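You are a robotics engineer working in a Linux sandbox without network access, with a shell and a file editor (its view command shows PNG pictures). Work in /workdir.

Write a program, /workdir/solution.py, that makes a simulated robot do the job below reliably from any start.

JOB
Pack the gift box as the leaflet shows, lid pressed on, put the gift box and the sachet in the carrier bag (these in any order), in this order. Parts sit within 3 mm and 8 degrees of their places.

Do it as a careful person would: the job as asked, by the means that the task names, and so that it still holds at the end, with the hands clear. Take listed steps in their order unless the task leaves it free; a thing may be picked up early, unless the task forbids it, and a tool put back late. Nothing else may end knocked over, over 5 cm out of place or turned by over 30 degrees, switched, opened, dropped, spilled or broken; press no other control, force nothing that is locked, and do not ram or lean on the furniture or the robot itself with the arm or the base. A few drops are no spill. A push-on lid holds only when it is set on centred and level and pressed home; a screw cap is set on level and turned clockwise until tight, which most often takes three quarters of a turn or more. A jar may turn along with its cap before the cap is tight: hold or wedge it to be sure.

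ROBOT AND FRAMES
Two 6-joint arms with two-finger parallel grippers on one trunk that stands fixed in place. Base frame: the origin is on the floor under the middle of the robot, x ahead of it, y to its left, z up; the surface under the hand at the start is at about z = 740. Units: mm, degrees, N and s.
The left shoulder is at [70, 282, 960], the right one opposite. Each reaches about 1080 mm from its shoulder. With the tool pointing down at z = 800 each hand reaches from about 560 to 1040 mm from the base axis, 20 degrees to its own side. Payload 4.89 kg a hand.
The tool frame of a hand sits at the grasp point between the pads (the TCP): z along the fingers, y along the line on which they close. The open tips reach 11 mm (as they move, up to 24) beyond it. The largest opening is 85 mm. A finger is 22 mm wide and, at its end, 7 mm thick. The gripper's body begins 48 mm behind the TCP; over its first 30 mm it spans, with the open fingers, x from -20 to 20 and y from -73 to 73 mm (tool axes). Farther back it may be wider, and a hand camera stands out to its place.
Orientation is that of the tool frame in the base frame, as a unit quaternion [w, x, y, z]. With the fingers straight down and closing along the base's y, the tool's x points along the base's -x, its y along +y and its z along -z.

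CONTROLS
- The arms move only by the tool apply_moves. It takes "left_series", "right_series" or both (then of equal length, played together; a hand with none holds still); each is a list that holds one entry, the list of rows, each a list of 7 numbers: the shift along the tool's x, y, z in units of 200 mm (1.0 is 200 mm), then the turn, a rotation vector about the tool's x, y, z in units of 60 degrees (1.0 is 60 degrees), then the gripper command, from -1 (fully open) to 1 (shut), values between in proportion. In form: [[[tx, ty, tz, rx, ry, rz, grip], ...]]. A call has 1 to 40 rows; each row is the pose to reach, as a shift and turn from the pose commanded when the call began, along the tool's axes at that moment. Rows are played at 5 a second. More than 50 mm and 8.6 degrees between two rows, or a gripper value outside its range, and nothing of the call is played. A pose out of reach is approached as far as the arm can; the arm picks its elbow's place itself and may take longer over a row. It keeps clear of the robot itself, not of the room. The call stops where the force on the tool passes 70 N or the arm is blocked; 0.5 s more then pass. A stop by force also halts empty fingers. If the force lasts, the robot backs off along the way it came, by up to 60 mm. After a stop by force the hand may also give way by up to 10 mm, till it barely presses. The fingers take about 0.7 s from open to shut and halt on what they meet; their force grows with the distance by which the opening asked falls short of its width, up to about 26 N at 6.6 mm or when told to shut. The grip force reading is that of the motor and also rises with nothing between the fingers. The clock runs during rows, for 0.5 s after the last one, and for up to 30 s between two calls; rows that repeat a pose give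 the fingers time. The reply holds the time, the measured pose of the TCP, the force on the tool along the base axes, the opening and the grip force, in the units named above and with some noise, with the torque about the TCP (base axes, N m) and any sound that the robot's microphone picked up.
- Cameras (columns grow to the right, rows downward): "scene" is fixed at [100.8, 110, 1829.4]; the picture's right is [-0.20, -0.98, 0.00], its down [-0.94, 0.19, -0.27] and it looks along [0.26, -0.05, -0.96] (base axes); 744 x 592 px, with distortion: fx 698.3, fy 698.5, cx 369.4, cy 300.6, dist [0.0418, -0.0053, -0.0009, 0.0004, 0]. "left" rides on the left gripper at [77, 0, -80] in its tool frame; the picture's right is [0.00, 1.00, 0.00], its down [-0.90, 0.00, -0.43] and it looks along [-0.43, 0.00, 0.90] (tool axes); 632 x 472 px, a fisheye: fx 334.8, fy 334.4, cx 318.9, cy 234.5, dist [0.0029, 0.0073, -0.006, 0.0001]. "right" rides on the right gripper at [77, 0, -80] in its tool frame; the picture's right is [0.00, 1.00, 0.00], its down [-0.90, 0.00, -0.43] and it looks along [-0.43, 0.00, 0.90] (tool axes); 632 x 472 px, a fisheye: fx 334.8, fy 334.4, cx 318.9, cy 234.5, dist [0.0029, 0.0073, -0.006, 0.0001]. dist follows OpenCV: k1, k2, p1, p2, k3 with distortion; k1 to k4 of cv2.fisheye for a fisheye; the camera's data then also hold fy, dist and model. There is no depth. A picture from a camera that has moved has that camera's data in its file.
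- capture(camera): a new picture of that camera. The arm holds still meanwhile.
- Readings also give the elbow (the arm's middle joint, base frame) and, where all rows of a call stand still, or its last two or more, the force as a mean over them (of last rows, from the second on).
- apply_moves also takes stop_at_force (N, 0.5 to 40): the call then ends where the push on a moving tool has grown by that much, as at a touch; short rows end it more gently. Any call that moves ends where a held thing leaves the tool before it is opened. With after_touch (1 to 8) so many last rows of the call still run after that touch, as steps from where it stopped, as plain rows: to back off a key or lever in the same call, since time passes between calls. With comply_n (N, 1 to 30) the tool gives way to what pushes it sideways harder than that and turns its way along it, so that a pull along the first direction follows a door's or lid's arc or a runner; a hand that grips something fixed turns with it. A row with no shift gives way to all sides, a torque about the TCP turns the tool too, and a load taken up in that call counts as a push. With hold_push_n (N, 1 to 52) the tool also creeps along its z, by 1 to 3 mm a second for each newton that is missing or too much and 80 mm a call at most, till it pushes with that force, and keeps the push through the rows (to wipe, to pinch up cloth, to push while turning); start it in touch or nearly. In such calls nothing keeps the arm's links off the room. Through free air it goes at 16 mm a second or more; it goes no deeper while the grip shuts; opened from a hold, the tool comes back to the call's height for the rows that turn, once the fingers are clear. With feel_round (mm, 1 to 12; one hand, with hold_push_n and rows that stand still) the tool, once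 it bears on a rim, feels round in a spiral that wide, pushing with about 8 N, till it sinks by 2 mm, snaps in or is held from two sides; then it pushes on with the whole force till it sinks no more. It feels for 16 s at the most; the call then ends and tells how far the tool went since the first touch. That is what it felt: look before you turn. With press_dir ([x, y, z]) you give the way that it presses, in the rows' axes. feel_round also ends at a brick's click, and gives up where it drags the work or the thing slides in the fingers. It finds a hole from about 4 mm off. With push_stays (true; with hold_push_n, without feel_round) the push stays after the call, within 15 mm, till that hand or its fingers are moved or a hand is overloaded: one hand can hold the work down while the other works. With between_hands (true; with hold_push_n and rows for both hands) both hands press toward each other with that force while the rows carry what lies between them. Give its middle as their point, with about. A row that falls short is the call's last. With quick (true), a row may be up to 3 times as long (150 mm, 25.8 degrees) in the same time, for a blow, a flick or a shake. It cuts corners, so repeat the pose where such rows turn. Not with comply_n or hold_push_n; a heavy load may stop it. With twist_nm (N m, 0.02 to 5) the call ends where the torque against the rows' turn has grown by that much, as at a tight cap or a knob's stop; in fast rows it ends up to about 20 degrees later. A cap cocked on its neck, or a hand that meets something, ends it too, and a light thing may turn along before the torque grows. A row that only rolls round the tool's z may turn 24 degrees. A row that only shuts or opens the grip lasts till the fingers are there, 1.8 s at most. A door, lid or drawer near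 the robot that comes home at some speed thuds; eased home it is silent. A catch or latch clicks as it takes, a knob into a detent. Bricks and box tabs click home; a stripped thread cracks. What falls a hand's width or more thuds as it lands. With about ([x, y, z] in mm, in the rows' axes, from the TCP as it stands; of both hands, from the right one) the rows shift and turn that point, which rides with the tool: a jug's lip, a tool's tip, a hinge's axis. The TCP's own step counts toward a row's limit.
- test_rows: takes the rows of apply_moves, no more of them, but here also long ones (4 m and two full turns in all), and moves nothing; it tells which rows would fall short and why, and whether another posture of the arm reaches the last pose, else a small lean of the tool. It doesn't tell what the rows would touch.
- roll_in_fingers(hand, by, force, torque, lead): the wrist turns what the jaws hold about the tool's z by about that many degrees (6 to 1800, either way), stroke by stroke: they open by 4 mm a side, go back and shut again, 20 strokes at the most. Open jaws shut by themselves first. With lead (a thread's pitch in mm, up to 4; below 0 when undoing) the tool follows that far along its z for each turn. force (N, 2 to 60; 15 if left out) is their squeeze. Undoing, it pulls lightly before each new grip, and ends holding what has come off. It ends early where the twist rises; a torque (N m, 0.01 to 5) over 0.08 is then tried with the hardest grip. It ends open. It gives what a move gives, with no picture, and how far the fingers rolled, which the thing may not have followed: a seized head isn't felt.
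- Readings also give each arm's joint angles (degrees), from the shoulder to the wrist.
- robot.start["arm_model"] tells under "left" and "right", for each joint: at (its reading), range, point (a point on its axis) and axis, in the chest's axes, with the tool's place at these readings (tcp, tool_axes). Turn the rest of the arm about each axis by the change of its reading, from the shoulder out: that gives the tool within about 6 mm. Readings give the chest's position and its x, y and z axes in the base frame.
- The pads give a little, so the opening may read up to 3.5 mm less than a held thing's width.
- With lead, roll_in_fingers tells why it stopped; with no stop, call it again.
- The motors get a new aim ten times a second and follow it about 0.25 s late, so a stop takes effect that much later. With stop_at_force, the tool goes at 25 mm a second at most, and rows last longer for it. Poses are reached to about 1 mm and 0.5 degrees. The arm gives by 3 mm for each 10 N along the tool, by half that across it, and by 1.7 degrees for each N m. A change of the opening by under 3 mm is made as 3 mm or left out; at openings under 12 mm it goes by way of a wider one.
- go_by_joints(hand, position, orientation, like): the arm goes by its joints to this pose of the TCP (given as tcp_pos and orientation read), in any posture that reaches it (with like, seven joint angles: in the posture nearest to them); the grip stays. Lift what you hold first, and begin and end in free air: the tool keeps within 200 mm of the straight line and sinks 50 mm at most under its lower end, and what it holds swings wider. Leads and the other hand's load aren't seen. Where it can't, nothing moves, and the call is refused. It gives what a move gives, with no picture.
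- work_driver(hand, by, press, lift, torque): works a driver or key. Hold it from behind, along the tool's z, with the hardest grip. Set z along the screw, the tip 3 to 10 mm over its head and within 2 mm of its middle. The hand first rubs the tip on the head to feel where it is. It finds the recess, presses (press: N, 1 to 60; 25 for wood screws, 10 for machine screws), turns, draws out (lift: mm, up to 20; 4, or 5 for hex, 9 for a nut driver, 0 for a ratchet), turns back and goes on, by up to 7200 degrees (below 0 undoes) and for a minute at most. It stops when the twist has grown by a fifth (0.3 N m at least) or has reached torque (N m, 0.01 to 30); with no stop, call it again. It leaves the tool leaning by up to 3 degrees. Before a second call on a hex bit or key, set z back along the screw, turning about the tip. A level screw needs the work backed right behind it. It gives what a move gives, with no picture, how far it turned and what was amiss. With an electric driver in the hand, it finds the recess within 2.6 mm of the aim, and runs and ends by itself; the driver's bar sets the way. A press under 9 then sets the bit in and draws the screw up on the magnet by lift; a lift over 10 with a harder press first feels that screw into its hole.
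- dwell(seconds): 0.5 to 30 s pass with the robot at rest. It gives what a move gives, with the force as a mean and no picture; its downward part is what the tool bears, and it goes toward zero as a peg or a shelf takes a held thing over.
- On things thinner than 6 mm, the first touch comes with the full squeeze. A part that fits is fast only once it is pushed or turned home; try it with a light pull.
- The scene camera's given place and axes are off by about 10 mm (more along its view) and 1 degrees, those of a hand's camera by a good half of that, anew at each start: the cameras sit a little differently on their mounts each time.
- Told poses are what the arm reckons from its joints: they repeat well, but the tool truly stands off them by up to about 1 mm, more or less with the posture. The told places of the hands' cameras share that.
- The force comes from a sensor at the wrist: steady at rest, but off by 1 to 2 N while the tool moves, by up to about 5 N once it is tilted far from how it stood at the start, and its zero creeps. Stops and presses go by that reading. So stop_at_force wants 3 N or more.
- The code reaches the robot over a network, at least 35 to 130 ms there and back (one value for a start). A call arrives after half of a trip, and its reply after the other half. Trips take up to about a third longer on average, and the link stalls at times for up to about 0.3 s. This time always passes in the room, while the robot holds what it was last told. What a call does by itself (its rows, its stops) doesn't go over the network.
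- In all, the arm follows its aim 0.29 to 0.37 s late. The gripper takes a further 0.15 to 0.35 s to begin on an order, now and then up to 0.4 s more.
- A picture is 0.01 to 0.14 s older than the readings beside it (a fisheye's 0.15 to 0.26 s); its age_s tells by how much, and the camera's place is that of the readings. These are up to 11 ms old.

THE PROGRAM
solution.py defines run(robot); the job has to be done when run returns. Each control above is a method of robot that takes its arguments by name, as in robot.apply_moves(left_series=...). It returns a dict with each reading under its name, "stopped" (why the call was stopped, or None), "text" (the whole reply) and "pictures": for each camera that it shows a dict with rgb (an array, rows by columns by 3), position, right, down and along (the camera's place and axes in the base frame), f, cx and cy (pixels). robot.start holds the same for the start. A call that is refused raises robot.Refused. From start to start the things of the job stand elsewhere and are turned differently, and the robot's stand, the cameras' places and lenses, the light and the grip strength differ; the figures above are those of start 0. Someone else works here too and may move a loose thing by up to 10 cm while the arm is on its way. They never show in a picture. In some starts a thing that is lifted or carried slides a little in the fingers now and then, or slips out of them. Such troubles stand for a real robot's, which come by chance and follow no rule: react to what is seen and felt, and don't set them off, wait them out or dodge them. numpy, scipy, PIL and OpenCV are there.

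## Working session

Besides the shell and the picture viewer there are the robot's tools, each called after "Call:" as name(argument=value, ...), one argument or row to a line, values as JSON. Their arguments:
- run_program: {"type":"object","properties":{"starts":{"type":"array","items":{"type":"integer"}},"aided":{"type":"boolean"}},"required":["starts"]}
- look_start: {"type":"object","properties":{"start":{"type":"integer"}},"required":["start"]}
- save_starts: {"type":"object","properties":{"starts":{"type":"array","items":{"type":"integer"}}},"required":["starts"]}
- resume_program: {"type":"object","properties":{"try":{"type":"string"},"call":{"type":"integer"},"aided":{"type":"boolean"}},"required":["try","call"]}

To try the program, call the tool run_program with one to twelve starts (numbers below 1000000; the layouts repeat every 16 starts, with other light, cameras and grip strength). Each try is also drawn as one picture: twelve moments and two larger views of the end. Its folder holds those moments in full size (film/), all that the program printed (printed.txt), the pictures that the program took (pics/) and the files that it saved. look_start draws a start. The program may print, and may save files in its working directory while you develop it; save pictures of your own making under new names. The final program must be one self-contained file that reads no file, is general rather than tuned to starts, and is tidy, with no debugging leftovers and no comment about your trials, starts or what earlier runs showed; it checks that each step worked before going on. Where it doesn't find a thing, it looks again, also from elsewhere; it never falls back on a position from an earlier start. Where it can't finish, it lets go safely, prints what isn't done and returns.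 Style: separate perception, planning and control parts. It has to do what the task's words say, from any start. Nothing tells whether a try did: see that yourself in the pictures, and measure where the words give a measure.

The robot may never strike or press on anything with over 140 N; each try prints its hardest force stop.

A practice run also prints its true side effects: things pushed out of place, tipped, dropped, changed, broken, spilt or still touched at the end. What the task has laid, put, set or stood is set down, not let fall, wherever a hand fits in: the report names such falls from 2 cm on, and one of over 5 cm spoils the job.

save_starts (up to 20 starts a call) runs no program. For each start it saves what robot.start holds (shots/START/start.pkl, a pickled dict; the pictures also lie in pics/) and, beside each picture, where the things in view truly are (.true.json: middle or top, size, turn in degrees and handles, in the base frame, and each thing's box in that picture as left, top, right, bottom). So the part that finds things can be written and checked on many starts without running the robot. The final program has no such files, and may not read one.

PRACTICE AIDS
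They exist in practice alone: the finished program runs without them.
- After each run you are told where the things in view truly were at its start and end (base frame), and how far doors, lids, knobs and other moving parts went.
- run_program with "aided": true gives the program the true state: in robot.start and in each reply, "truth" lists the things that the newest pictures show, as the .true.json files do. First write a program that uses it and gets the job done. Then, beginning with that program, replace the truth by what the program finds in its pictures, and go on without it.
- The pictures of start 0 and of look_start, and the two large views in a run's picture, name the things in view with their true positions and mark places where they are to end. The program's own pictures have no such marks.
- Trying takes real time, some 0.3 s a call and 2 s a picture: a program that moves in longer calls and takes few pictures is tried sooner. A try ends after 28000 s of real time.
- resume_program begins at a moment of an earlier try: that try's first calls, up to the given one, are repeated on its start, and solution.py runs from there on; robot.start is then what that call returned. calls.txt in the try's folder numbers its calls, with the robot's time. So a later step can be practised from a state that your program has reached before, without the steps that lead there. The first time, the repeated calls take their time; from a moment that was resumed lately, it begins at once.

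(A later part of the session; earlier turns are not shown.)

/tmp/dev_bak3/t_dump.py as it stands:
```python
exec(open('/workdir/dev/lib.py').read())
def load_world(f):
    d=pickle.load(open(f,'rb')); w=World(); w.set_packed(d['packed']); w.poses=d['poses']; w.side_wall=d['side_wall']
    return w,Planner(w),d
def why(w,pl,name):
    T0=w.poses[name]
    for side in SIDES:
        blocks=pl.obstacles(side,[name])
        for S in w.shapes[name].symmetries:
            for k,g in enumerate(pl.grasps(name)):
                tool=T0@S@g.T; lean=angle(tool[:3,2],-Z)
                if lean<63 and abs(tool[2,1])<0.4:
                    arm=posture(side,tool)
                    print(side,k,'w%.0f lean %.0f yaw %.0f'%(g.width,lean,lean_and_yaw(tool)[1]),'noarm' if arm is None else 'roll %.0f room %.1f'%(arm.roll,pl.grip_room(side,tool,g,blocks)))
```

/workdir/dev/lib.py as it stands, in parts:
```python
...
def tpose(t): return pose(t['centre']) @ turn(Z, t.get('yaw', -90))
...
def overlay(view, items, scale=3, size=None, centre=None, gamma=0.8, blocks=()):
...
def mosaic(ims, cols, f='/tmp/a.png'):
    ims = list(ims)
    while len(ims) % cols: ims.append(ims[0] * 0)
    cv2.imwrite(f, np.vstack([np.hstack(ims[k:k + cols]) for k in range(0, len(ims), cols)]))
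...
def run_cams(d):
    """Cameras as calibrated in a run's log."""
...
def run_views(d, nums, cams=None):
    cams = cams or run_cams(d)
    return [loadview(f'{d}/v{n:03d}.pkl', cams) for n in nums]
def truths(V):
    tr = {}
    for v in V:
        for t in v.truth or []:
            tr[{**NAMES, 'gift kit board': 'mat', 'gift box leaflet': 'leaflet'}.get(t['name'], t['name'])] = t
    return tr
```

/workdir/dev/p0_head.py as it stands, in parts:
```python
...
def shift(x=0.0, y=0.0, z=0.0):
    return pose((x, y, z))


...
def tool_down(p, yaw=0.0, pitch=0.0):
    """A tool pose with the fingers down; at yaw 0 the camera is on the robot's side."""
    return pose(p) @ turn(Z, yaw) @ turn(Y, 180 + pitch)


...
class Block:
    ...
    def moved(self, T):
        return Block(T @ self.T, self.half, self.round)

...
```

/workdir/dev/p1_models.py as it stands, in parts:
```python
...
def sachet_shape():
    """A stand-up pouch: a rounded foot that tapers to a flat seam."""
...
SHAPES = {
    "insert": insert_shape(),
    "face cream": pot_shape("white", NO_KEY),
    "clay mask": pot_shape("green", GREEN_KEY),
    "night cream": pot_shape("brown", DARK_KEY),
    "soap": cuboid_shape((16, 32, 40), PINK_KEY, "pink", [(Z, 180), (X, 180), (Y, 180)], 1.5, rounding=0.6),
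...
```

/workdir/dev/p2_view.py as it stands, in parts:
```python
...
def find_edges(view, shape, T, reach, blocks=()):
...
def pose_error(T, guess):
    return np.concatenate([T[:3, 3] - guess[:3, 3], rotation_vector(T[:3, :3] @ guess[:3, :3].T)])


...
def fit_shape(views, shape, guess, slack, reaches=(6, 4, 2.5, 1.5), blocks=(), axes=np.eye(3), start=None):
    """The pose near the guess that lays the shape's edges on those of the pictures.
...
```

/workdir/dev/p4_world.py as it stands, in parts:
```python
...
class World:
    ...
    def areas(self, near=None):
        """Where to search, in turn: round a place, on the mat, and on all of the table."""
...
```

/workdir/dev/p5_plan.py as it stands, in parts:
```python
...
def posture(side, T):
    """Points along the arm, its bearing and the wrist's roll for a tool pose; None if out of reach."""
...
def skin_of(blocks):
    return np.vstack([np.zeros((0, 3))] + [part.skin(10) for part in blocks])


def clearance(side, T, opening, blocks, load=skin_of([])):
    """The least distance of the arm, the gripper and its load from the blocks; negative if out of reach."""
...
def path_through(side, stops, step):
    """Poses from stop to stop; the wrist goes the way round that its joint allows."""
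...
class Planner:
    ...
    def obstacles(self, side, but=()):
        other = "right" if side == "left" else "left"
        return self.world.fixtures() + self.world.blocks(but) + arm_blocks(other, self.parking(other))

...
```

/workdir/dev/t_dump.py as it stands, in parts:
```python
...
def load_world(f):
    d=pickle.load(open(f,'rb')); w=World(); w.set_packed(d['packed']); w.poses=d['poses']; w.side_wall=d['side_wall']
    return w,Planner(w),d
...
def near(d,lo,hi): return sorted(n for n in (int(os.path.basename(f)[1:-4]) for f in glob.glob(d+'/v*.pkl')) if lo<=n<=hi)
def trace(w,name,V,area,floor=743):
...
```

View /tmp/a.png

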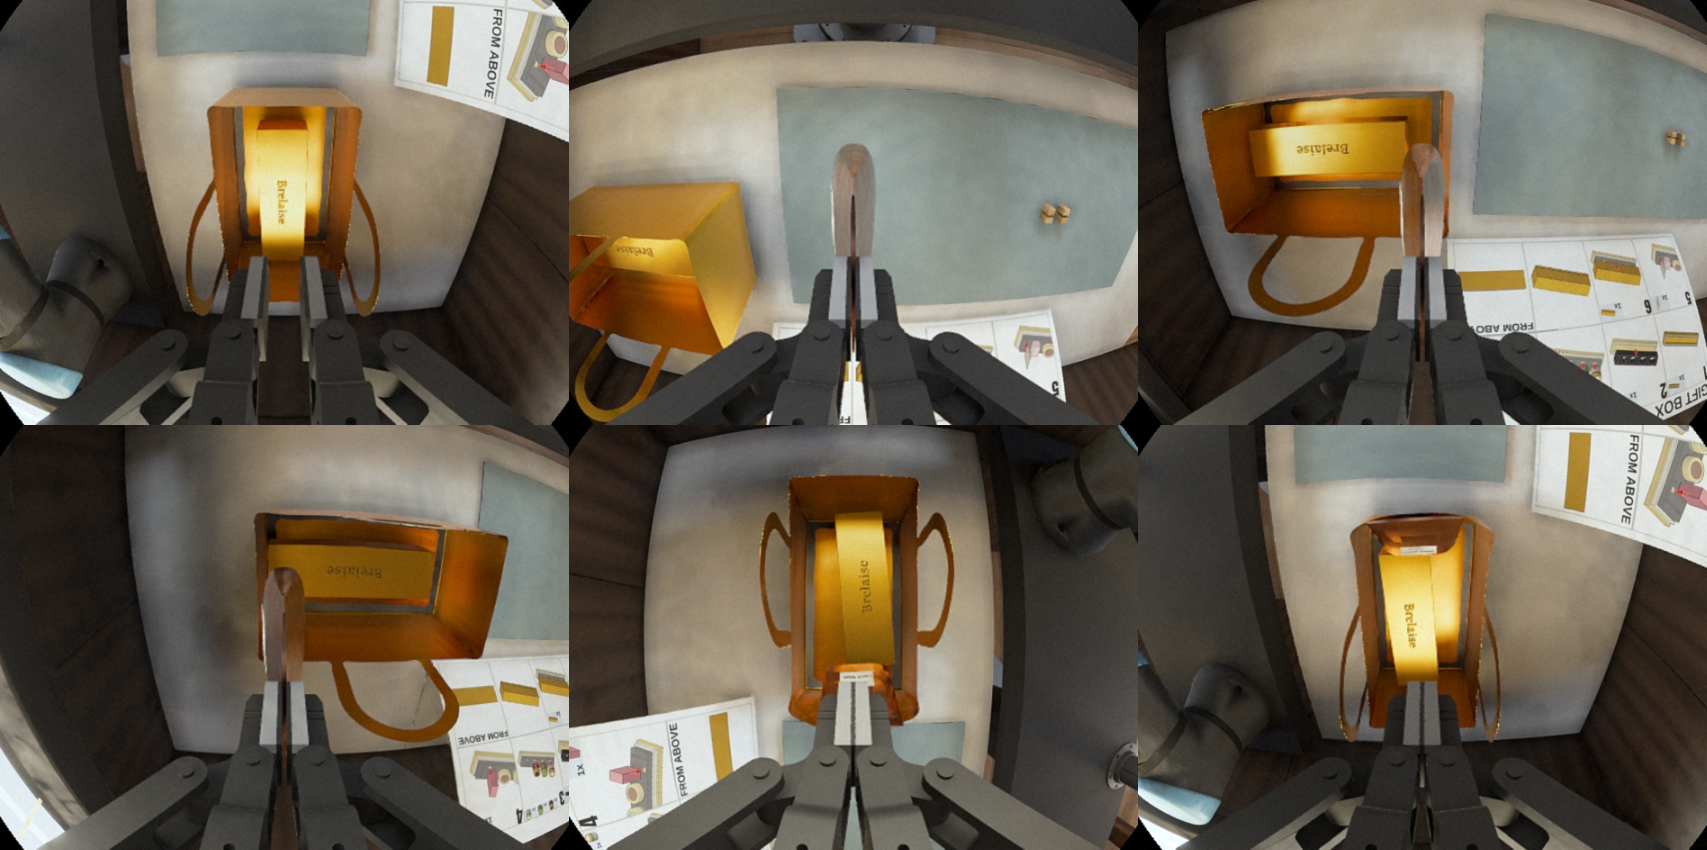

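```bash
cd /workdir && cat > /tmp/t.py <<'EOF'
exec(open('/workdir/dev/t_dump.py').read())
d='/workdir/runs/027_start105'
w,pl,dd=load_world(d+'/w382.pkl')
load=[s.moved(dd['load'][1]) for s in w.shapes['sachet'].solids]
B=pl.obstacles('right'); skin=skin_of(load)
start=dd['T']; end=tool_down((294,-31,953))
def who(T):
    cs=[clearance('right',T,2,[b],skin) for b in B]; k=int(np.argmin(cs)); return '%.1f'%cs[k], k, B[k].T[:3,3], len(B)
for T in [start]+path_through('right',[start,end],35): print(T[:3,3],who(T), posture('right',T).roll)
for z in (20,45,75): print(z,who(shift(z=z)@start))
EOF
python3 /tmp/t.py; for s in 112 113; do echo == $s; awk '/put the sachet into the bag 0/{f=1} f' runs/027_start$s/log.txt | grep -v "capture\|^#" | cut -c1-200 | head -50; done
```

```text
[413.5 383.  873.6] ('12.3', 13, array([ 177.17,  317.08, 1112.35]), 15) 90.69137828465274
[412.54 379.68 874.24] ('11.7', 13, array([ 177.17,  317.08, 1112.35]), 15) 90.35942017164177
[409.81 370.2  876.05] ('7.7', 13, array([ 177.17,  317.08, 1112.35]), 15) 89.40902035145497
[405.5  355.3  878.91] ('0.5', 13, array([ 177.17,  317.08, 1112.35]), 15) 87.9050977212582
[399.84 335.68 882.68] ('-6.5', 13, array([ 177.17,  317.08, 1112.35]), 15) 85.90914698796949
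[393.03 312.08 887.2 ] ('-10.3', 13, array([ 177.17,  317.08, 1112.35]), 15) 83.48019759785154
[385.28 285.22 892.35] ('-8.0', 13, array([ 177.17,  317.08, 1112.35]), 15) 80.67563043885283
[376.79 255.82 897.99] ('-4.3', 13, array([ 177.17,  317.08, 1112.35]), 15) 77.55200184302996
[367.78 224.62 903.98] ('4.3', 13, array([ 177.17,  317.08, 1112.35]), 15) 74.16601128712614
[358.46 192.33 910.17] ('20.8', 13, array([ 177.17,  317.08, 1112.35]), 15) 70.57575178127472
[349.04 159.67 916.43] ('42.9', 13, array([ 177.17,  317.08, 1112.35]), 15) 66.84238733381927
[339.72 127.38 922.62] ('59.8', 13, array([ 177.17,  317.08, 1112.35]), 15) 63.032391716895496
[330.71  96.18 928.61] ('72.6', 13, array([ 177.17,  317.08, 1112.35]), 15) 59.22042713670578
[322.22  66.78 934.25] ('84.4', 1, array([360.23, 154.43, 744.25]), 15) 55.49279512532183
[314.47  39.92 939.4 ] ('89.5', 1, array([360.23, 154.43, 744.25]), 15) 51.95110007306109
[307.66  16.32 943.92] ('92.1', 4, array([  830.12, -1016.78,  1250.  ]), 15) 48.71529262717889
[302.    -3.3  947.69] ('86.0', 4, array([  830.12, -1016.78,  1250.  ]), 15) 45.92465785523033
[297.69 -18.2  950.55] ('83.7', 4, array([  830.12, -1016.78,  1250.  ]), 15) 43.73482430562826
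[294.96 -27.68 952.36] ('83.6', 4, array([  830.12, -1016.78,  1250.  ]), 15) 42.30898973894031
[294. -31. 953.] ('83.7', 4, array([  830.12, -1016.78,  1250.  ]), 15) 41.802881207306164
20 ('13.5', 13, array([ 177.17,  317.08, 1112.35]), 15)
45 ('15.5', 13, array([ 177.17,  317.08, 1112.35]), 15)
75 ('18.6', 13, array([ 177.17,  317.08, 1112.35]), 15)
== 112
===== put the sachet into the bag 0 
bag refit 3 [np.float64(0.72), np.float64(0.72)] 463 col 0.84 moved [ 1.21 -0.92 -0.1 ] err [0.2 0.6 0.4] tilt 0.0
sachet transfers 0 []
sachet transfers 173 [('left', 7.9, False), ('left', 8.3, False), ('left', 8.3, False), ('left', 8.3, False)]
sachet refit 1 [np.float64(0.89), np.float64(0.67)] 110 col 0.69 moved [-1.14 -0.89  0.39] err [-0.8 -0.9  0.3] tilt 99.0
sachet newest 0.89 110
sachet refit 2 [np.float64(0.82), np.float64(0.71)] 220 col 0.81 moved [ 0.25 -0.07 -0.42] err [-0.6 -1.  -0.1] tilt 99.1
sachet newest 0.74 110
sachet refit 3 [np.float64(0.8), np.float64(0.69)] 332 col 0.87 moved [ 0.11 -0.06  0.08] err [-0.5 -1.1 -0. ] tilt 99.1
sachet newest 0.64 112
sachet around 0.63 112 (0.24181891367237698, 0.1717694627884283)
TRUTH sachet [615.0, 324.0, 752.0] -> [615.0, 324.0, 774.0] 99
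sachet lifted, error [ 0.36 -0.    2.1   0.    0.13 -0.  ]
TRUTH sachet [615.0, 324.0, 774.0] -> [382.0, 1.0, 792.0] 99
sachet in hand [-8.59  0.18 16.33  0.19  0.3   0.57] s 0.52 82
TRUTH sachet [382.0, 1.0, 792.0] -> [377.0, 5.0, 786.0] 98
TRUTH sachet [377.0, 5.0, 786.0] -> [376.0, 6.0, 768.0] 99
TRUTH sachet [376.0, 6.0, 768.0] -> [374.0, 4.0, 759.0] 99
sachet transfers 0 []
sachet transfers 189 [('left', 3.5, False), ('left', 3.5, False), ('left', 3.5, False), ('left', 3.7, False)]
sachet refit 1 [np.float64(0.45), np.float64(0.29)] 110 col 0.65 moved [-0.48  1.25 -0.01] err [ 5.9 -1.7 -1.2] tilt 99.1
TROUBLE the sachet is not where it was w410.pkl
===== put the sachet into the bag 1 recover
proposals 36
sachet refit 9 [np.float64(0.73), np.float64(0.7)] 815 col 0.78 moved [ 0.17 -0.03 -0.58] err [-0.2 -1.1 -0.9] tilt 99.1
===== put the sachet into the bag 1 
bag refit 3 [np.float64(0.73), np.float64(0.72)] 466 col 0.84 moved [-0.12  0.1   0.01] err [0.1 0.7 0.4] tilt 0.0
sachet transfers 0 []
sachet transfers 225 [('left', 3.4, False), ('left', 3.4, False), ('left', 3.4, False), ('right', 5.1, False)]
sachet refit 1 [np.float64(0.81), np.float64(0.58)] 110 col 0.75 moved [-0.09  0.08  0.79] err [-0.3 -1.  -0.1] tilt 98.8
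sachet newest 0.81 110
sachet refit 2 [np.float64(0.82), np.float64(0.67)] 214 col 0.73 moved [ 0.37  0.39 -0.93] err [ 0.1 -0.6 -1. ] tilt 99.1
sachet newest 0.65 104
sachet around 0.69 104 (0.4323632083356577, 0.5788477652555526)
sachet refit 3 [np.float64(0.78), np.float64(0.65)] 318 col 0.73 moved [0.02 0.15 0.12] err [ 0.1 -0.5 -0.9] tilt 99.1
sachet newest 0.56 104
sachet around 0.59 104 (0.5047092512504434, 0.4696289047418705)
TRUTH sachet [373.0, 5.0, 759.0] -> [373.0, 6.0, 782.0] 99
sachet lifted, error [-0.96 -0.    1.27 -0.    0.04 -0.  ]
sachet in hand [-0.86  0.    6.99  0.17 -6.65 -0.38] s 0.65 24
TRUTH sachet [377.0, 6.0, 796.0] -> [374.0, 9.0, 794.0] 0
sachet transfers 1 [('right', 0.2, True)]
sachet refit 1 [np.float64(0.48), np.float64(0.2)] 106 col 0.87 moved [-0.81  4.49 -1.02] err [ 5.6 -3.4 -1.5] tilt 6.4
sachet newest 0.48 106
sachet around 0.40 106 (0.9095809151193386, 1.9463912244364858)
sachet refit 2 [np.float64(0.42), np.float64(0.23)] 263 col 0.65 moved [-2.43  0.87  1.01] err [ 3.1 -2.5 -0.5] tilt 0.0
TROUBLE the sachet is not where it was w485.pkl
===== put the sachet into the bag 2 recover
proposals 19
proposals 20
== 113
===== put the sachet into the bag 0 
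bag refit 3 [np.float64(0.74), np.float64(0.74)] 457 col 0.80 moved [ 2.04 -1.74 -0.04] err [ 0.7 -0.4  0.5] tilt 0.0
sachet transfers 0 []
sachet transfers 221 [('left', 7.9, False), ('left', 7.9, False), ('left', 8.0, False), ('left', 8.1, False)]
sachet refit 1 [np.float64(0.86), np.float64(0.65)] 110 col 0.80 moved [-0.32 -0.5   1.02] err [-0.5 -0.1  0.8] tilt 99.0
sachet newest 0.86 110
sachet refit 2 [np.float64(0.77), np.float64(0.65)] 220 col 0.89 moved [ 0.22 -0.28 -0.87] err [-0.3 -0.4 -0. ] tilt 99.1
sachet newest 0.61 110
sachet around 0.60 110 (0.730912418966299, 1.723012861036599)
sachet refit 3 [np.float64(0.79), np.float64(0.61)] 332 col 0.92 moved [ 0.29  0.18 -0.1 ] err [ 0.  -0.2 -0.1] tilt 99.1
sachet newest 0.58 112
sachet around 0.59 112 (0.3022632172163474, 0.31897421118449687)
TRUTH sachet [657.0, 294.0, 752.0] -> [657.0, 295.0, 776.0] 99
sachet lifted, error [ 0.95  0.    1.27  0.    0.04 -0.  ]
TRUTH sachet [657.0, 295.0, 776.0] -> [395.0, -43.0, 792.0] 99
sachet in hand [-6.77  0.3  12.2  -0.33  0.71 -0.42] s 0.54 83
TRUTH sachet [395.0, -43.0, 792.0] -> [391.0, -40.0, 782.0] 98
TRUTH sachet [391.0, -40.0, 782.0] -> [391.0, -40.0, 763.0] 98
TRUTH sachet [391.0, -40.0, 763.0] -> [392.0, -39.0, 759.0] 99
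sachet transfers 0 []
sachet transfers 242 [('left', 3.5, False), ('left', 3.5, False), ('left', 3.5, False), ('left', 3.7, False)]
sachet refit 1 [np.float64(0.45), np.float64(0.39)] 110 col 0.53 moved [ 1.6  -1.05  0.03] err [ 4.5 -5.2 -1.1] tilt 99.1
TROUBLE the sachet is not where it was w354.pkl
===== put the sachet into the bag 1 recover
proposals 30
sachet refit 9 [np.float64(0.69), np.float64(0.62)] 785 col 0.78 moved [ 0.2  -0.07 -1.28] err [-0.1 -0.3 -0.8] tilt 99.1
===== put the sachet into the bag 1 
bag refit 3 [np.float64(0.72), np.float64(0.74)] 457 col 0.81 moved [ 0.01 -0.15 -0.03] err [ 0.7 -0.6  0.5] tilt 0.0
sachet transfers 0 []
sachet transfers 242 [('left', 3.4, False), ('left', 3.4, False), ('left', 3.4, False), ('left', 3.6, False)]
sachet refit 1 [np.float64(0.82), np.float64(0.59)] 110 col 0.86 moved [-0.43 -0.08  0.86] err [-0.5 -0.4  0. ] tilt 98.6
sachet newest 0.82 110
sachet refit 2 [np.float64(0.71), np.float64(0.59)] 214 col 0.77 moved [ 0.86  0.03 -1.15] err [ 0.3 -0.3 -1.1] tilt 99.1
sachet newest 0.58 104
sachet around 0.61 104 (0.523312443904128, 0.43764828768141645)
sachet refit 3 [np.float64(0.63), np.float64(0.57)] 318 col 0.77 moved [0.12 0.07 0.01] err [ 0.4 -0.3 -1.1] tilt 99.1
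sachet newest 0.50 104
sachet around 0.60 104 (0.6982847325224005, 0.5019920738621673)
TRUTH sachet [390.0, -38.0, 759.0] -> [390.0, -38.0, 783.0] 99
sachet lifted, error [-0.64  0.    0.86  0.   -0.01 -0.  ]
sachet in hand [-1.43 -0.03  7.94 -0.19 -8.84  0.45] s 0.66 24
TRUTH sachet [390.0, -39.0, 796.0] -> [386.0, -34.0, 794.0] 0
sachet transfers 2 [('right', 0.2, True), ('left', 1.8, True)]
sachet refit 1 [np.float64(0.31), np.float64(0.29)] 106 col 0.85 moved [ 0.48  4.47 -0.  ] err [ 9.4 -4.7 -0.5] tilt 0.0
TROUBLE the sachet is not where it was w425.pkl
===== put the sachet into the bag 2 recover
proposals 12
sachet refit 9 [np.float64(0.55), np.float64(0.55)] 892 col 0.78 moved [ 0.03  0.   -0.42] err [-0.5 -0.3 -0.3] tilt 0.0
===== put the sachet into the bag 2 
bag refit 3 [np.float64(0.72), np.float64(0.7)] 455 col 0.80 moved [ 0.05 -0.62 -0.02] err [ 0.8 -1.2  0.5] tilt 0.0
```

```bash
cd /workdir && for s in 112; do echo == $s; awk '/put the sachet into the bag 2 rec/{f=1} f' runs/027_start$s/log.txt | grep -v "^#.* t[0-9]" | tr '\n' '|' | sed 's/capture //g' | cut -c1-2500; done; echo; sed -n 1,60p dev/p1_models.py; sed -n 225,309p dev/p1_models.py
```

```text
== 112
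===== put the sachet into the bag 2 recover|#488 right|#491 right|#494 right|#497 right|#500 right|#503 right|#507 right|#510 right|#513 right|proposals 19|proposals 20|proposals 4|proposals 34|sachet refit 9 [np.float64(0.31), np.float64(0.2)] 833 col 0.74 moved [-1.39  2.7   1.  ] err [ 4.2 -0.7 -0.5] tilt 0.0|proposals 388|proposals 1648|#518 left|#521 left|#524 left|#527 left|#530 left|#533 left|#537 left|#540 left|#543 left|proposals 18|proposals 21|proposals 5|proposals 28|sachet refit 18 [np.float64(0.31), np.float64(0.21)] 1752 col 0.74 moved [-1.44  2.56  0.99] err [ 4.1 -0.9 -0.5] tilt 0.0|proposals 390|proposals 1654|===== put the sachet into the bag 2 |#548 right|#551 right|#555 right|bag refit 3 [np.float64(0.75), np.float64(0.74)] 449 col 0.84 moved [-0.09 -0.29 -0.  ] err [0.  0.4 0.4] tilt 0.0|TROUBLE the sachet is not to be seen w555.pkl|===== put the sachet into the bag 3 recover|#558 right|#561 right|#564 right|#567 right|#571 right|#574 right|#577 right|proposals 23|sachet refit 7 [np.float64(0.62), np.float64(0.61)] 796 col 0.80 moved [ 0.09 -0.07 -0.69] err [-0.7 -0.2 -0.3] tilt 0.0|===== put the sachet into the bag 3 |#580 right|#583 right|#587 right|bag refit 3 [np.float64(0.74), np.float64(0.73)] 449 col 0.84 moved [ 0.11  0.12 -0.  ] err [0.1 0.5 0.4] tilt 0.0|sachet transfers 1 [('right', 0.2, True)]|#592 right|sachet refit 1 [np.float64(0.89), np.float64(0.85)] 106 col 0.80 moved [ 0.1  -0.34 -0.08] err [-0.6 -0.6 -0.4] tilt 0.0|sachet newest 0.88 106|#595 right|sachet refit 2 [np.float64(0.73), np.float64(0.73)] 260 col 0.68 moved [ 0.01 -0.09  0.05] err [-0.6 -0.7 -0.4] tilt 0.0|sachet newest 0.62 154|sachet around 0.63 154 (0.4794990507930634, 0.3630357521158533)|#597 right|sachet refit 3 [np.float64(0.66), np.float64(0.65)] 420 col 0.65 moved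 [0.03 0.   0.01] err [-0.5 -0.7 -0.4] tilt 0.0|sachet newest 0.52 160|sachet around 0.55 160 (1.0018521238796707, 0.19494656160601542)|sachet lifted, error [ 0.19 -0.    0.23  0.   -0.01 -0.  ]|#603 right|bag newest 0.70 130|#606 right|sachet BAG short -0.1|real 1949 in calls 1317 cpu 372 calls 616|


# ======================================================================================
# Models: the gripper and the things of the job
# ======================================================================================

CAMERA_MOUNT = shift(76.9, 0, -79.85) @ turn(Y, -25.46) @ turn(Z, 90)
WIDEST = 85.0


def tip_reach(opening):
    """How far the finger tips stand beyond the TCP; they swing forward as they shut."""
    return float(np.sqrt(57.5 ** 2 - (opening / 2 - 5.7) ** 2) - 33.0)


def bar(a, b, half_x, half_thickness):
    """A link of the finger mechanism between two points given as (y, z)."""
    a, b = np.array([0, *a], float), np.array([0, *b], float)
    along = unit(b - a)
    frame = pose((a + b) / 2, np.column_stack([X, np.cross(along, X), along]))
    return Block(frame, np.array([half_x, half_thickness, np.linalg.norm(b - a) / 2 + half_thickness]))


def finger_blocks(opening):
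    """The two fingers and their links in the tool frame, the pads first."""
    y, tip = opening / 2, tip_reach(opening)
    inner, outer = (y + 7.5, tip - 44.5), (y + 25.5, tip - 51.0)
    knuckle = (62.0 - max(0.0, 44.0 - opening) * 0.14, -66.0 - opening * 0.25)
    parts = [block((-11, y, tip - 38), (11, y + 7.5, tip)),
             block((-7, y + 7.5, tip - 38), (7, y + 14, tip - 11)),
             bar(inner, outer, 13.5, 6.5), bar(inner, (13.2, -77.5), 19.5, 6.5), bar(outer, knuckle, 13.5, 6.5),
             bar(knuckle, (30.6, -83.5), 13.5, 6.5)]
    return [side for part in parts for side in (part, part.moved(turn(Z, 180)))]


PALM = [block((-30, -38, -92), (30, 38, -64)), block((-40, -40, -190), (40, 40, -92))]
CAMERA_HOUSING = [Block(CAMERA_MOUNT @ shift(z=-16), np.full(3, 18.0)), block((40, -12, -135), (85, 12, -105))]

# Colour keys: weights on white-balanced RGB that are higher on a thing than around it.
GOLD_KEY = np.array([0.6, 0.4, -1.0])
PINK_KEY = np.array([1.0, -1.0, 0.0])
COPPER_KEY = np.array([1.0, -0.5, -1.0])
GREEN_KEY = np.array([-0.4, 1.0, -0.6])
WHITE_KEY = np.array([0.0, 0.0, 0.6])
DARK_KEY = np.array([-0.2, -0.2, -0.2])
NO_KEY = np.zeros(3)

COLOURS = ["gold", "pink", "green", "brown", "copper", "white", "dark", "mat"]
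OUTLINE, CORNER, MARK = 0, 1, 2


class Shape:
    """A rigid thing: sample points on its edges and coloured faces, and the room it takes.

    An OUTLINE edge shows only against the background, a CORNER also between two faces in view,
    and a MARK wherever its face is in view. rests lists the directions of the thing that may
    point up, each with the turn about the vertical after which the thing looks the same (0 if round).
    sure is the share of its edges that a search has to see.
    """

    def __init__(self, size, rests):

def rim_shape():
    """The inner edge of the lid's rim, which tells its open side."""
    shape = Shape((190, 58, 41), [(Z, 180)])
    for a, b, side in sides_of(rectangle(184, 52, -20.5)):
        shape.line(a, b, -Z, -Z, MARK, -WHITE_KEY, side, 3.5)
    return shape


def sachet_shape():
    """A stand-up pouch: a rounded foot that tapers to a flat seam."""
    shape = Shape((82, 34, 95), [(Z, 180), (unit((0, 1, -0.16)), 360)])
    t = (np.arange(28) + 0.5) * 2 * np.pi / 28
    section = np.column_stack([np.sign(f(t)) * np.abs(f(t)) ** 0.55 for f in (np.cos, np.sin)])
    profile = [(-47.5, 35, 15.8), (-35, 37.4, 16.3), (-20, 39, 14.8), (-6, 39.7, 13), (8, 40.2, 9.3), (20, 40.8, 4.5),
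               (30, 41, 1.1), (47.5, 41, 1.1)]
    rings = [np.column_stack([section * (a, b), np.full(len(t), z)]) for z, a, b in profile]
    shape.loft(rings, [COPPER_KEY], 3.0, creases=False)
    for lower, upper in zip(rings, rings[1:]):
        middle = ((lower + upper) / 2)[::2]
        shape.paint(middle, unit(middle * (0.2, 1, 0)) + 0.15 * Z, "copper")
    shape.paint(rings[0][::2] * (0.7, 0.6, 1), -Z, "copper")
    shape.solids = [block((-39, -17, -47.5), (39, 17, 5)), block((-41, -9, 5), (41, 9, 47.5))]
    return shape


BAG_RIM, HANDLE_TOP = 62.5, 171.5


def bag_shape():
    """The open carrier bag, with an upright handle on each long wall."""
    shape = Shape((238, 133, 2 * BAG_RIM), [(Z, 180)])
    shape.loft([rectangle(237, 130, -BAG_RIM), rectangle(238, 133.3, BAG_RIM)], [GOLD_KEY], 5.0, creases=False)
    for z in (-30, 10, 50):
        for a, b, _ in sides_of(rectangle(228, 123, z)):
            shape.paint(np.linspace(a, b, 7)[1:], Z, "gold")
    shape.solids += [block((-55, y - 6, BAG_RIM), (55, y + 6, HANDLE_TOP)) for y in (-66, 66)]
    return shape


def mat_shape():
    shape = Shape((520, 260, 6), [(Z, 180)])
    shape.corners = shape.solids[0].skin(1e3)
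    shape.sure = 0.3
    shape.loop(rectangle(520, 260, 3), DARK_KEY, 10.0)
    shape.paint([(x, y, 3) for x in np.linspace(-250, 250, 15) for y in np.linspace(-120, 120, 7)], Z, "mat")
    return shape


def leaflet_shape():
    """The white board with the leaflet, leaning back before a dark wall; its y runs up the page."""
    shape = Shape((420, 301, 4), [(turn(X, -60)[:3, 2], 360)])
    shape.corners = shape.solids[0].skin(1e3)
    shape.solids = [block((-210, -152, -20), (210, 152, 2))]
    shape.loop(rectangle(420, 301, 0), -DARK_KEY, 8.0)
    return shape


SHAPES = {
    "insert": insert_shape(),
    "face cream": pot_shape("white", NO_KEY),
    "clay mask": pot_shape("green", GREEN_KEY),
    "night cream": pot_shape("brown", DARK_KEY),
    "soap": cuboid_shape((16, 32, 40), PINK_KEY, "pink", [(Z, 180), (X, 180), (Y, 180)], 1.5, rounding=0.6),
    "tag": tag_shape(),
    "lid": cuboid_shape((190, 58, 41), GOLD_KEY, "gold", [(Z, 180), (X, 360), (Y, 360), (-Z, 180)], 3.5, rounding=0.2),
    "lid's rim": rim_shape(),
    "box": box_shape(),
    "shut box": cuboid_shape((190, 58, 51), GOLD_KEY, "gold", [(Z, 180), (Y, 180)], 3.5, rounding=0.2),
    "sachet": sachet_shape(),
    "bag": bag_shape(),
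    "mat": mat_shape(),
    "leaflet": leaflet_shape(),
}

# What the leaflet shows: the parts in their order, each with its place in the box.
PLACES = {
    "insert": shift(z=7),
    "face cream": shift(WELLS_X[0], 0, 15),
    "clay mask": shift(WELLS_X[1], 0, 15),
    "night cream": shift(WELLS_X[2], 0, 15),
    "soap": shift(POCKET_X, 0, 15),
    "tag": shift(SLOT_X, 0, 15) @ turn(Z, 90),
    "lid": shift(z=21.5),
}
```

```bash
cd /workdir && sed -n 60,135p dev/p1_models.py; cat > /tmp/t.py <<'EOF'
exec(open('/workdir/dev/t_dump.py').read())
d='/workdir/runs/027_start112'
V=run_views(d,near(d,486,514)); tr=truths(V); print(tr['sachet'])
T=tpose(tr['sachet']); sh=SHAPES['sachet']
f=fit_shape(V,sh,T,[2,2,1,1,1,3]); print(f.support, pose_error(f.T,T))
print([round(fit_shape([v],sh,f.T,[.5]*6,(2.5,1.5)).support,2) for v in V])
mosaic([overlay(v,[(sh,f.T)],2.5,(420,420)) for v in V],5)
w,pl,dd=load_world(d+'/w485.pkl')
trace(w,'sachet',V,w.areas(T[:3,3])[0])
EOF
python3 /tmp/t.py
```

```text
    def __init__(self, size, rests):
        self.size, self.rests = np.array(size, float), rests
        self.symmetries = [turn(Z, yaw) for yaw in range(0, 360, rests[0][1] or 15)]
        self.solids = [block(-self.size / 2, self.size / 2)]
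        self.blinds, self.sure = [], 0.55
        self.edges, self.paints, self.corners = np.zeros((0, 19)), np.zeros((0, 7)), np.zeros((0, 3))

    def line(self, a, b, face1, face2, kind, key=NO_KEY, out=None, step=2.5):
        a, b = np.asarray(a, float), np.asarray(b, float)
        count = max(1, int(np.linalg.norm(b - a) / step))
        out = unit(np.add(face1, face2)) if out is None else out
        rows = [[*(a + (b - a) * (k + 0.5) / count), *unit(b - a), *face1, *face2, *out, *key, kind]
                for k in range(count)]
        self.edges = np.vstack([self.edges, rows])

    def loop(self, ring, key=NO_KEY, step=2.5):
        """A closed line on a level face; the key is higher inside."""
        for a, b, side in sides_of(ring):
            self.line(a, b, Z, Z, MARK, key, side, step)

    def loft(self, rings, keys, step=2.5, creases=True):
        """A convex body through level rings, from the foot up; one key for each band."""
        rings = np.array(rings, float)
        self.corners = np.vstack([self.corners, *rings])
        after = np.roll(rings, -1, axis=1)
        sides = unit(np.cross(after[1:] - rings[:-1], rings[1:] - after[:-1]))
        bands = [np.tile(-Z, (rings.shape[1], 1)), *sides, np.tile(Z, (rings.shape[1], 1))]
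        for level, ring in enumerate(rings):
            key = keys[min(level, len(keys) - 1)]
            for k, point in enumerate(ring):
                edges = [(after[level, k], bands[level][k], bands[level + 1][k])]
                if level < len(sides):
                    edges.append((rings[level + 1, k], sides[level, k - 1], sides[level, k]))
                for end, face1, face2 in edges:
                    kind = CORNER if creases and face1 @ face2 < 0.5 else OUTLINE
                    self.line(point, end, face1, face2, kind, key, step=step)

    def paint(self, points, normals, colour):
        """Sample points that show the given colour."""
        points = np.asarray(points, float)
        rows = [points, np.broadcast_to(normals, points.shape), np.full((len(points), 1), COLOURS.index(colour))]
        self.paints = np.vstack([self.paints, np.hstack(rows)])

    def paint_cuboid(self, colour, step):
        inner = np.maximum(self.size / 2 - 2.5, 0)
        for axis, sign in itertools.product(range(3), (-1, 1)):
            spans = [np.unique(np.linspace(-h, h, int(2 * h / step) + 3)) for h in inner]
            spans[axis] = [sign * self.size[axis] / 2]
            self.paint(list(itertools.product(*spans)), sign * np.eye(3)[axis], colour)

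    def leanings(self):
        """Like rests, the directions that may point up when the thing leans on something."""
        if self.solids[0].round:
            tilts = [(0, tilt) for tilt in (22, 45, 68, 112, 135, 158)]
        elif self.size.max() > 100:
            tilts = [(0, tilt) for tilt in (15, 30, 45, 60, 75)] + [(90, 8), (90, 16)]
        else:
            tilts = list(itertools.product((0, 45, 90, 135), (25, 50, 75))) + [(45, 90), (135, 90)]
        return [((turn(Z, bearing) @ turn(X, tilt))[:3, 2], 360) for bearing, tilt in tilts]

    def lowest(self, T):
        return float(carry(T, self.corners)[:, 2].min())

    def resting(self, up, yaw, place):
        """The pose of the thing on a level place, with one of its directions pointing up."""
        T = turn(Z, yaw) @ raising(up)
        return pose(place) @ shift(z=-self.lowest(T)) @ T


def rectangle(length, width, z, x=0.0):
    return np.array([[x + a * length / 2, b * width / 2, z] for a, b in ((1, 1), (-1, 1), (-1, -1), (1, -1))])


def circle(radius, z, x=0.0, count=40):
    t = np.arange(count) * 2 * np.pi / count
    return np.column_stack([x + radius * np.cos(t), radius * np.sin(t), np.full(count, z)])
{'name': 'sachet', 'centre': [374.0, 9.0, 794.0], 'size': [82.0, 34.0, 95.0], 'yaw': -133.0, 'tilt': 0, 'foot_top_z': [746.0, 841.0]}
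0.5100610176058838 [-0.6  -0.28  0.48 -0.15  0.35 -0.33]
[np.float64(0.56), np.float64(0.82), np.float64(0.0), np.float64(0.0), np.float64(0.49), np.float64(0.0), np.float64(0.47), np.float64(0.46), np.float64(0.53)]
0.23 [377.    9.  790.5] 43 [ 0. -0.  1.] -> [373.37   8.71 794.61] 47 0.51 col 0.70 836
0.13 [413.   33.  790.5] 27 [ 0. -0.  1.] -> [409.85  32.23 791.65] 29 0.06 col 0.68 859
0.13 [419.   18.  790.5] 168 [0. 0. 1.] -> [420.01  19.02 790.9 ] 169 0.04 col 0.69 814
0.12 [398.   48.  790.5] 65 [ 0. -0.  1.] -> [396.25  46.37 790.01] 68 0.06 col 0.61 750
0.12 [380.   48.  790.5] 92 [0. 0. 1.] -> [380.63  48.58 792.35] 91 0.04 col 0.42 835
0.12 [395.   45.  790.5] 65 [ 0. -0.  1.] -> [393.6   43.82 786.86] 69 0.07 col 0.60 749
0.12 [362.  -33.  790.5] 92 [0. 0. 1.] -> [361.6  -31.8  789.16] 92 0.04 col 0.62 758
0.12 [350.  -30.  790.5] 65 [ 0. -0.  1.] -> [348.12 -28.8  793.12] 61 0.06 col 0.65 792
0.08 [371.  -33.  790.5] 119 [0. 0. 1.] -> [368.55 -31.67 789.82] 117 0.08 col 0.70 726
0.11 [332.   -3.  790.5] 0 [ 0. -0.  1.] -> [331.49  -4.1  791.4 ] -1 0.05 col 0.57 890
0.11 [335.  -18.  790.5] 27 [ 0. -0.  1.] -> [338.71 -16.96 793.08] 28 0.07 col 0.69 874
0.09 [332.    9.  790.5] 152 [0. 0. 1.] -> [332.39   8.2  791.96] 149 0.04 col 0.50 840
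0.04 [395.   -12.   754.84] -34 [-0.56 -0.82 -0.16] -> [393.14 -12.2  759.4 ] -38 0.09 col 0.45 581
0.04 [401.    -6.   754.84] 130 [ 0.75  0.64 -0.16] -> [399.14  -6.63 761.1 ] 130 0.10 col 0.47 580
0.04 [422.     9.   754.84] 0 [ 0.   -0.99 -0.16] -> [421.89   7.09 752.52] -1 0.02 col 0.28 589
0.04 [422.    33.   754.84] -2 [-0.03 -0.99 -0.16] -> [422.36  33.69 754.25] -1 0.02 col 0.26 621
0.03 [410.    48.   754.84] -94 [-0.99  0.07 -0.16] -> [410.41  48.34 754.72] -93 0.02 col 0.23 646
0.03 [374.    48.   754.84] -89 [-0.99 -0.02 -0.16] -> [372.28  48.59 756.95] -92 0.02 col 0.27 628
0.03 [362.    24.   754.84] -40 [-0.63 -0.76 -0.16] -> [359.31  26.96 766.72] -39 0.07 col 0.35 621
0.03 [356.    33.   754.84] 141 [ 0.62  0.77 -0.16] -> [358.77  32.71 752.56] 141 0.05 col 0.35 648
```

View /tmp/a.png

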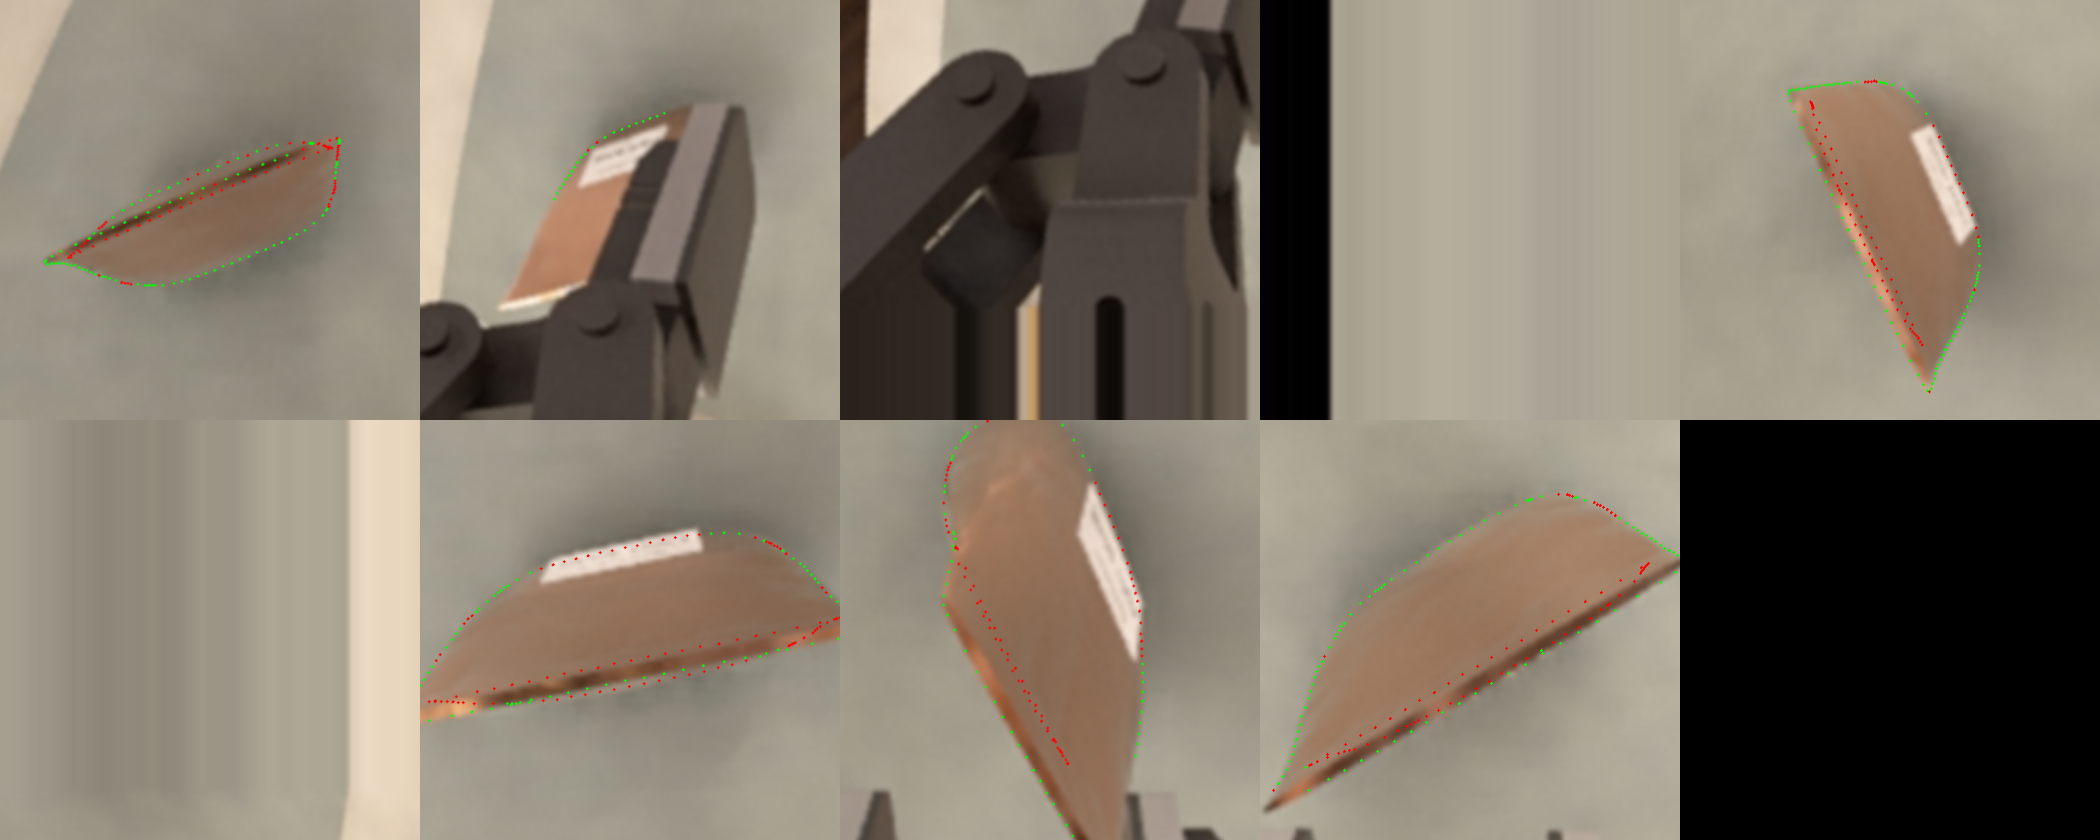

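```bash
cd /workdir && cat > dev/t_sach.py <<'EOF'
exec(open('/workdir/dev/t_dump.py').read())
def stats(sh):
    out=[]
    for d,V,T in data:
        f=fit_shape(V,sh,T,[2,2,1,1,1,3]); out.append((f.support,*pose_error(f.T,T)[:3],min(fit_shape([v],sh,f.T,[.5]*6,(2.5,1.5)).support for v in V)))
    return np.array(out)
data=[]
for d in sorted(glob.glob('/workdir/runs/02[5-9]_start*')):
    cams=run_cams(d); V=[v for v in run_views(d,near(d,0,75),cams)[4:] if v.side=='left']; tr=truths(V)
    if 'sachet' not in tr or tr['sachet'].get('tilt',0)>5: continue
    T=tpose(tr['sachet']); V=[v for v in V if len(find_edges(v,SHAPES['sachet'],T,2).index)>60]
    if V: data.append((d,V,T))
a=stats(SHAPES['sachet'])
sh=sachet_shape(); e=sh.edges
level=np.abs(e[:,5])<0.01
keep=~(level&(e[:,2]>15)&(e[:,2]<35)); sh.edges=e=e[keep]
b=stats(sh)
e[(np.abs(e[:,0])<24)&(e[:,2]<10)&(e[:,2]>-40),15:18]=0
c=stats(sh)
for x in (a,b,c): print(np.sort(x[:,0]), x[:,1:4].mean(0), x[:,1:4].std(0), np.sort(x[:,4])[:8])
EOF
python3 dev/t_sach.py
```

```text
[0.55 0.64 0.64 0.65 0.66 0.66 0.68 0.68 0.68 0.69 0.69 0.7  0.7  0.71 0.71 0.72 0.72 0.72 0.72 0.72 0.73 0.74 0.75 0.75 0.75 0.79] [0.07 0.19 0.04] [0.44 0.51 0.52] [0.19 0.4  0.42 0.48 0.48 0.49 0.51 0.51]
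[0.59 0.67 0.7  0.71 0.71 0.72 0.73 0.73 0.73 0.74 0.74 0.74 0.74 0.75 0.75 0.76 0.77 0.77 0.77 0.78 0.78 0.78 0.79 0.79 0.8  0.8 ] [0.07 0.2  0.03] [0.43 0.51 0.51] [0.22 0.45 0.46 0.48 0.53 0.55 0.56 0.57]
[0.59 0.7  0.71 0.72 0.73 0.73 0.74 0.74 0.74 0.75 0.75 0.75 0.76 0.76 0.76 0.78 0.78 0.78 0.78 0.79 0.79 0.79 0.79 0.79 0.8  0.8 ] [0.08 0.21 0.03] [0.42 0.5  0.51] [0.15 0.49 0.52 0.56 0.57 0.58 0.59 0.59]
```

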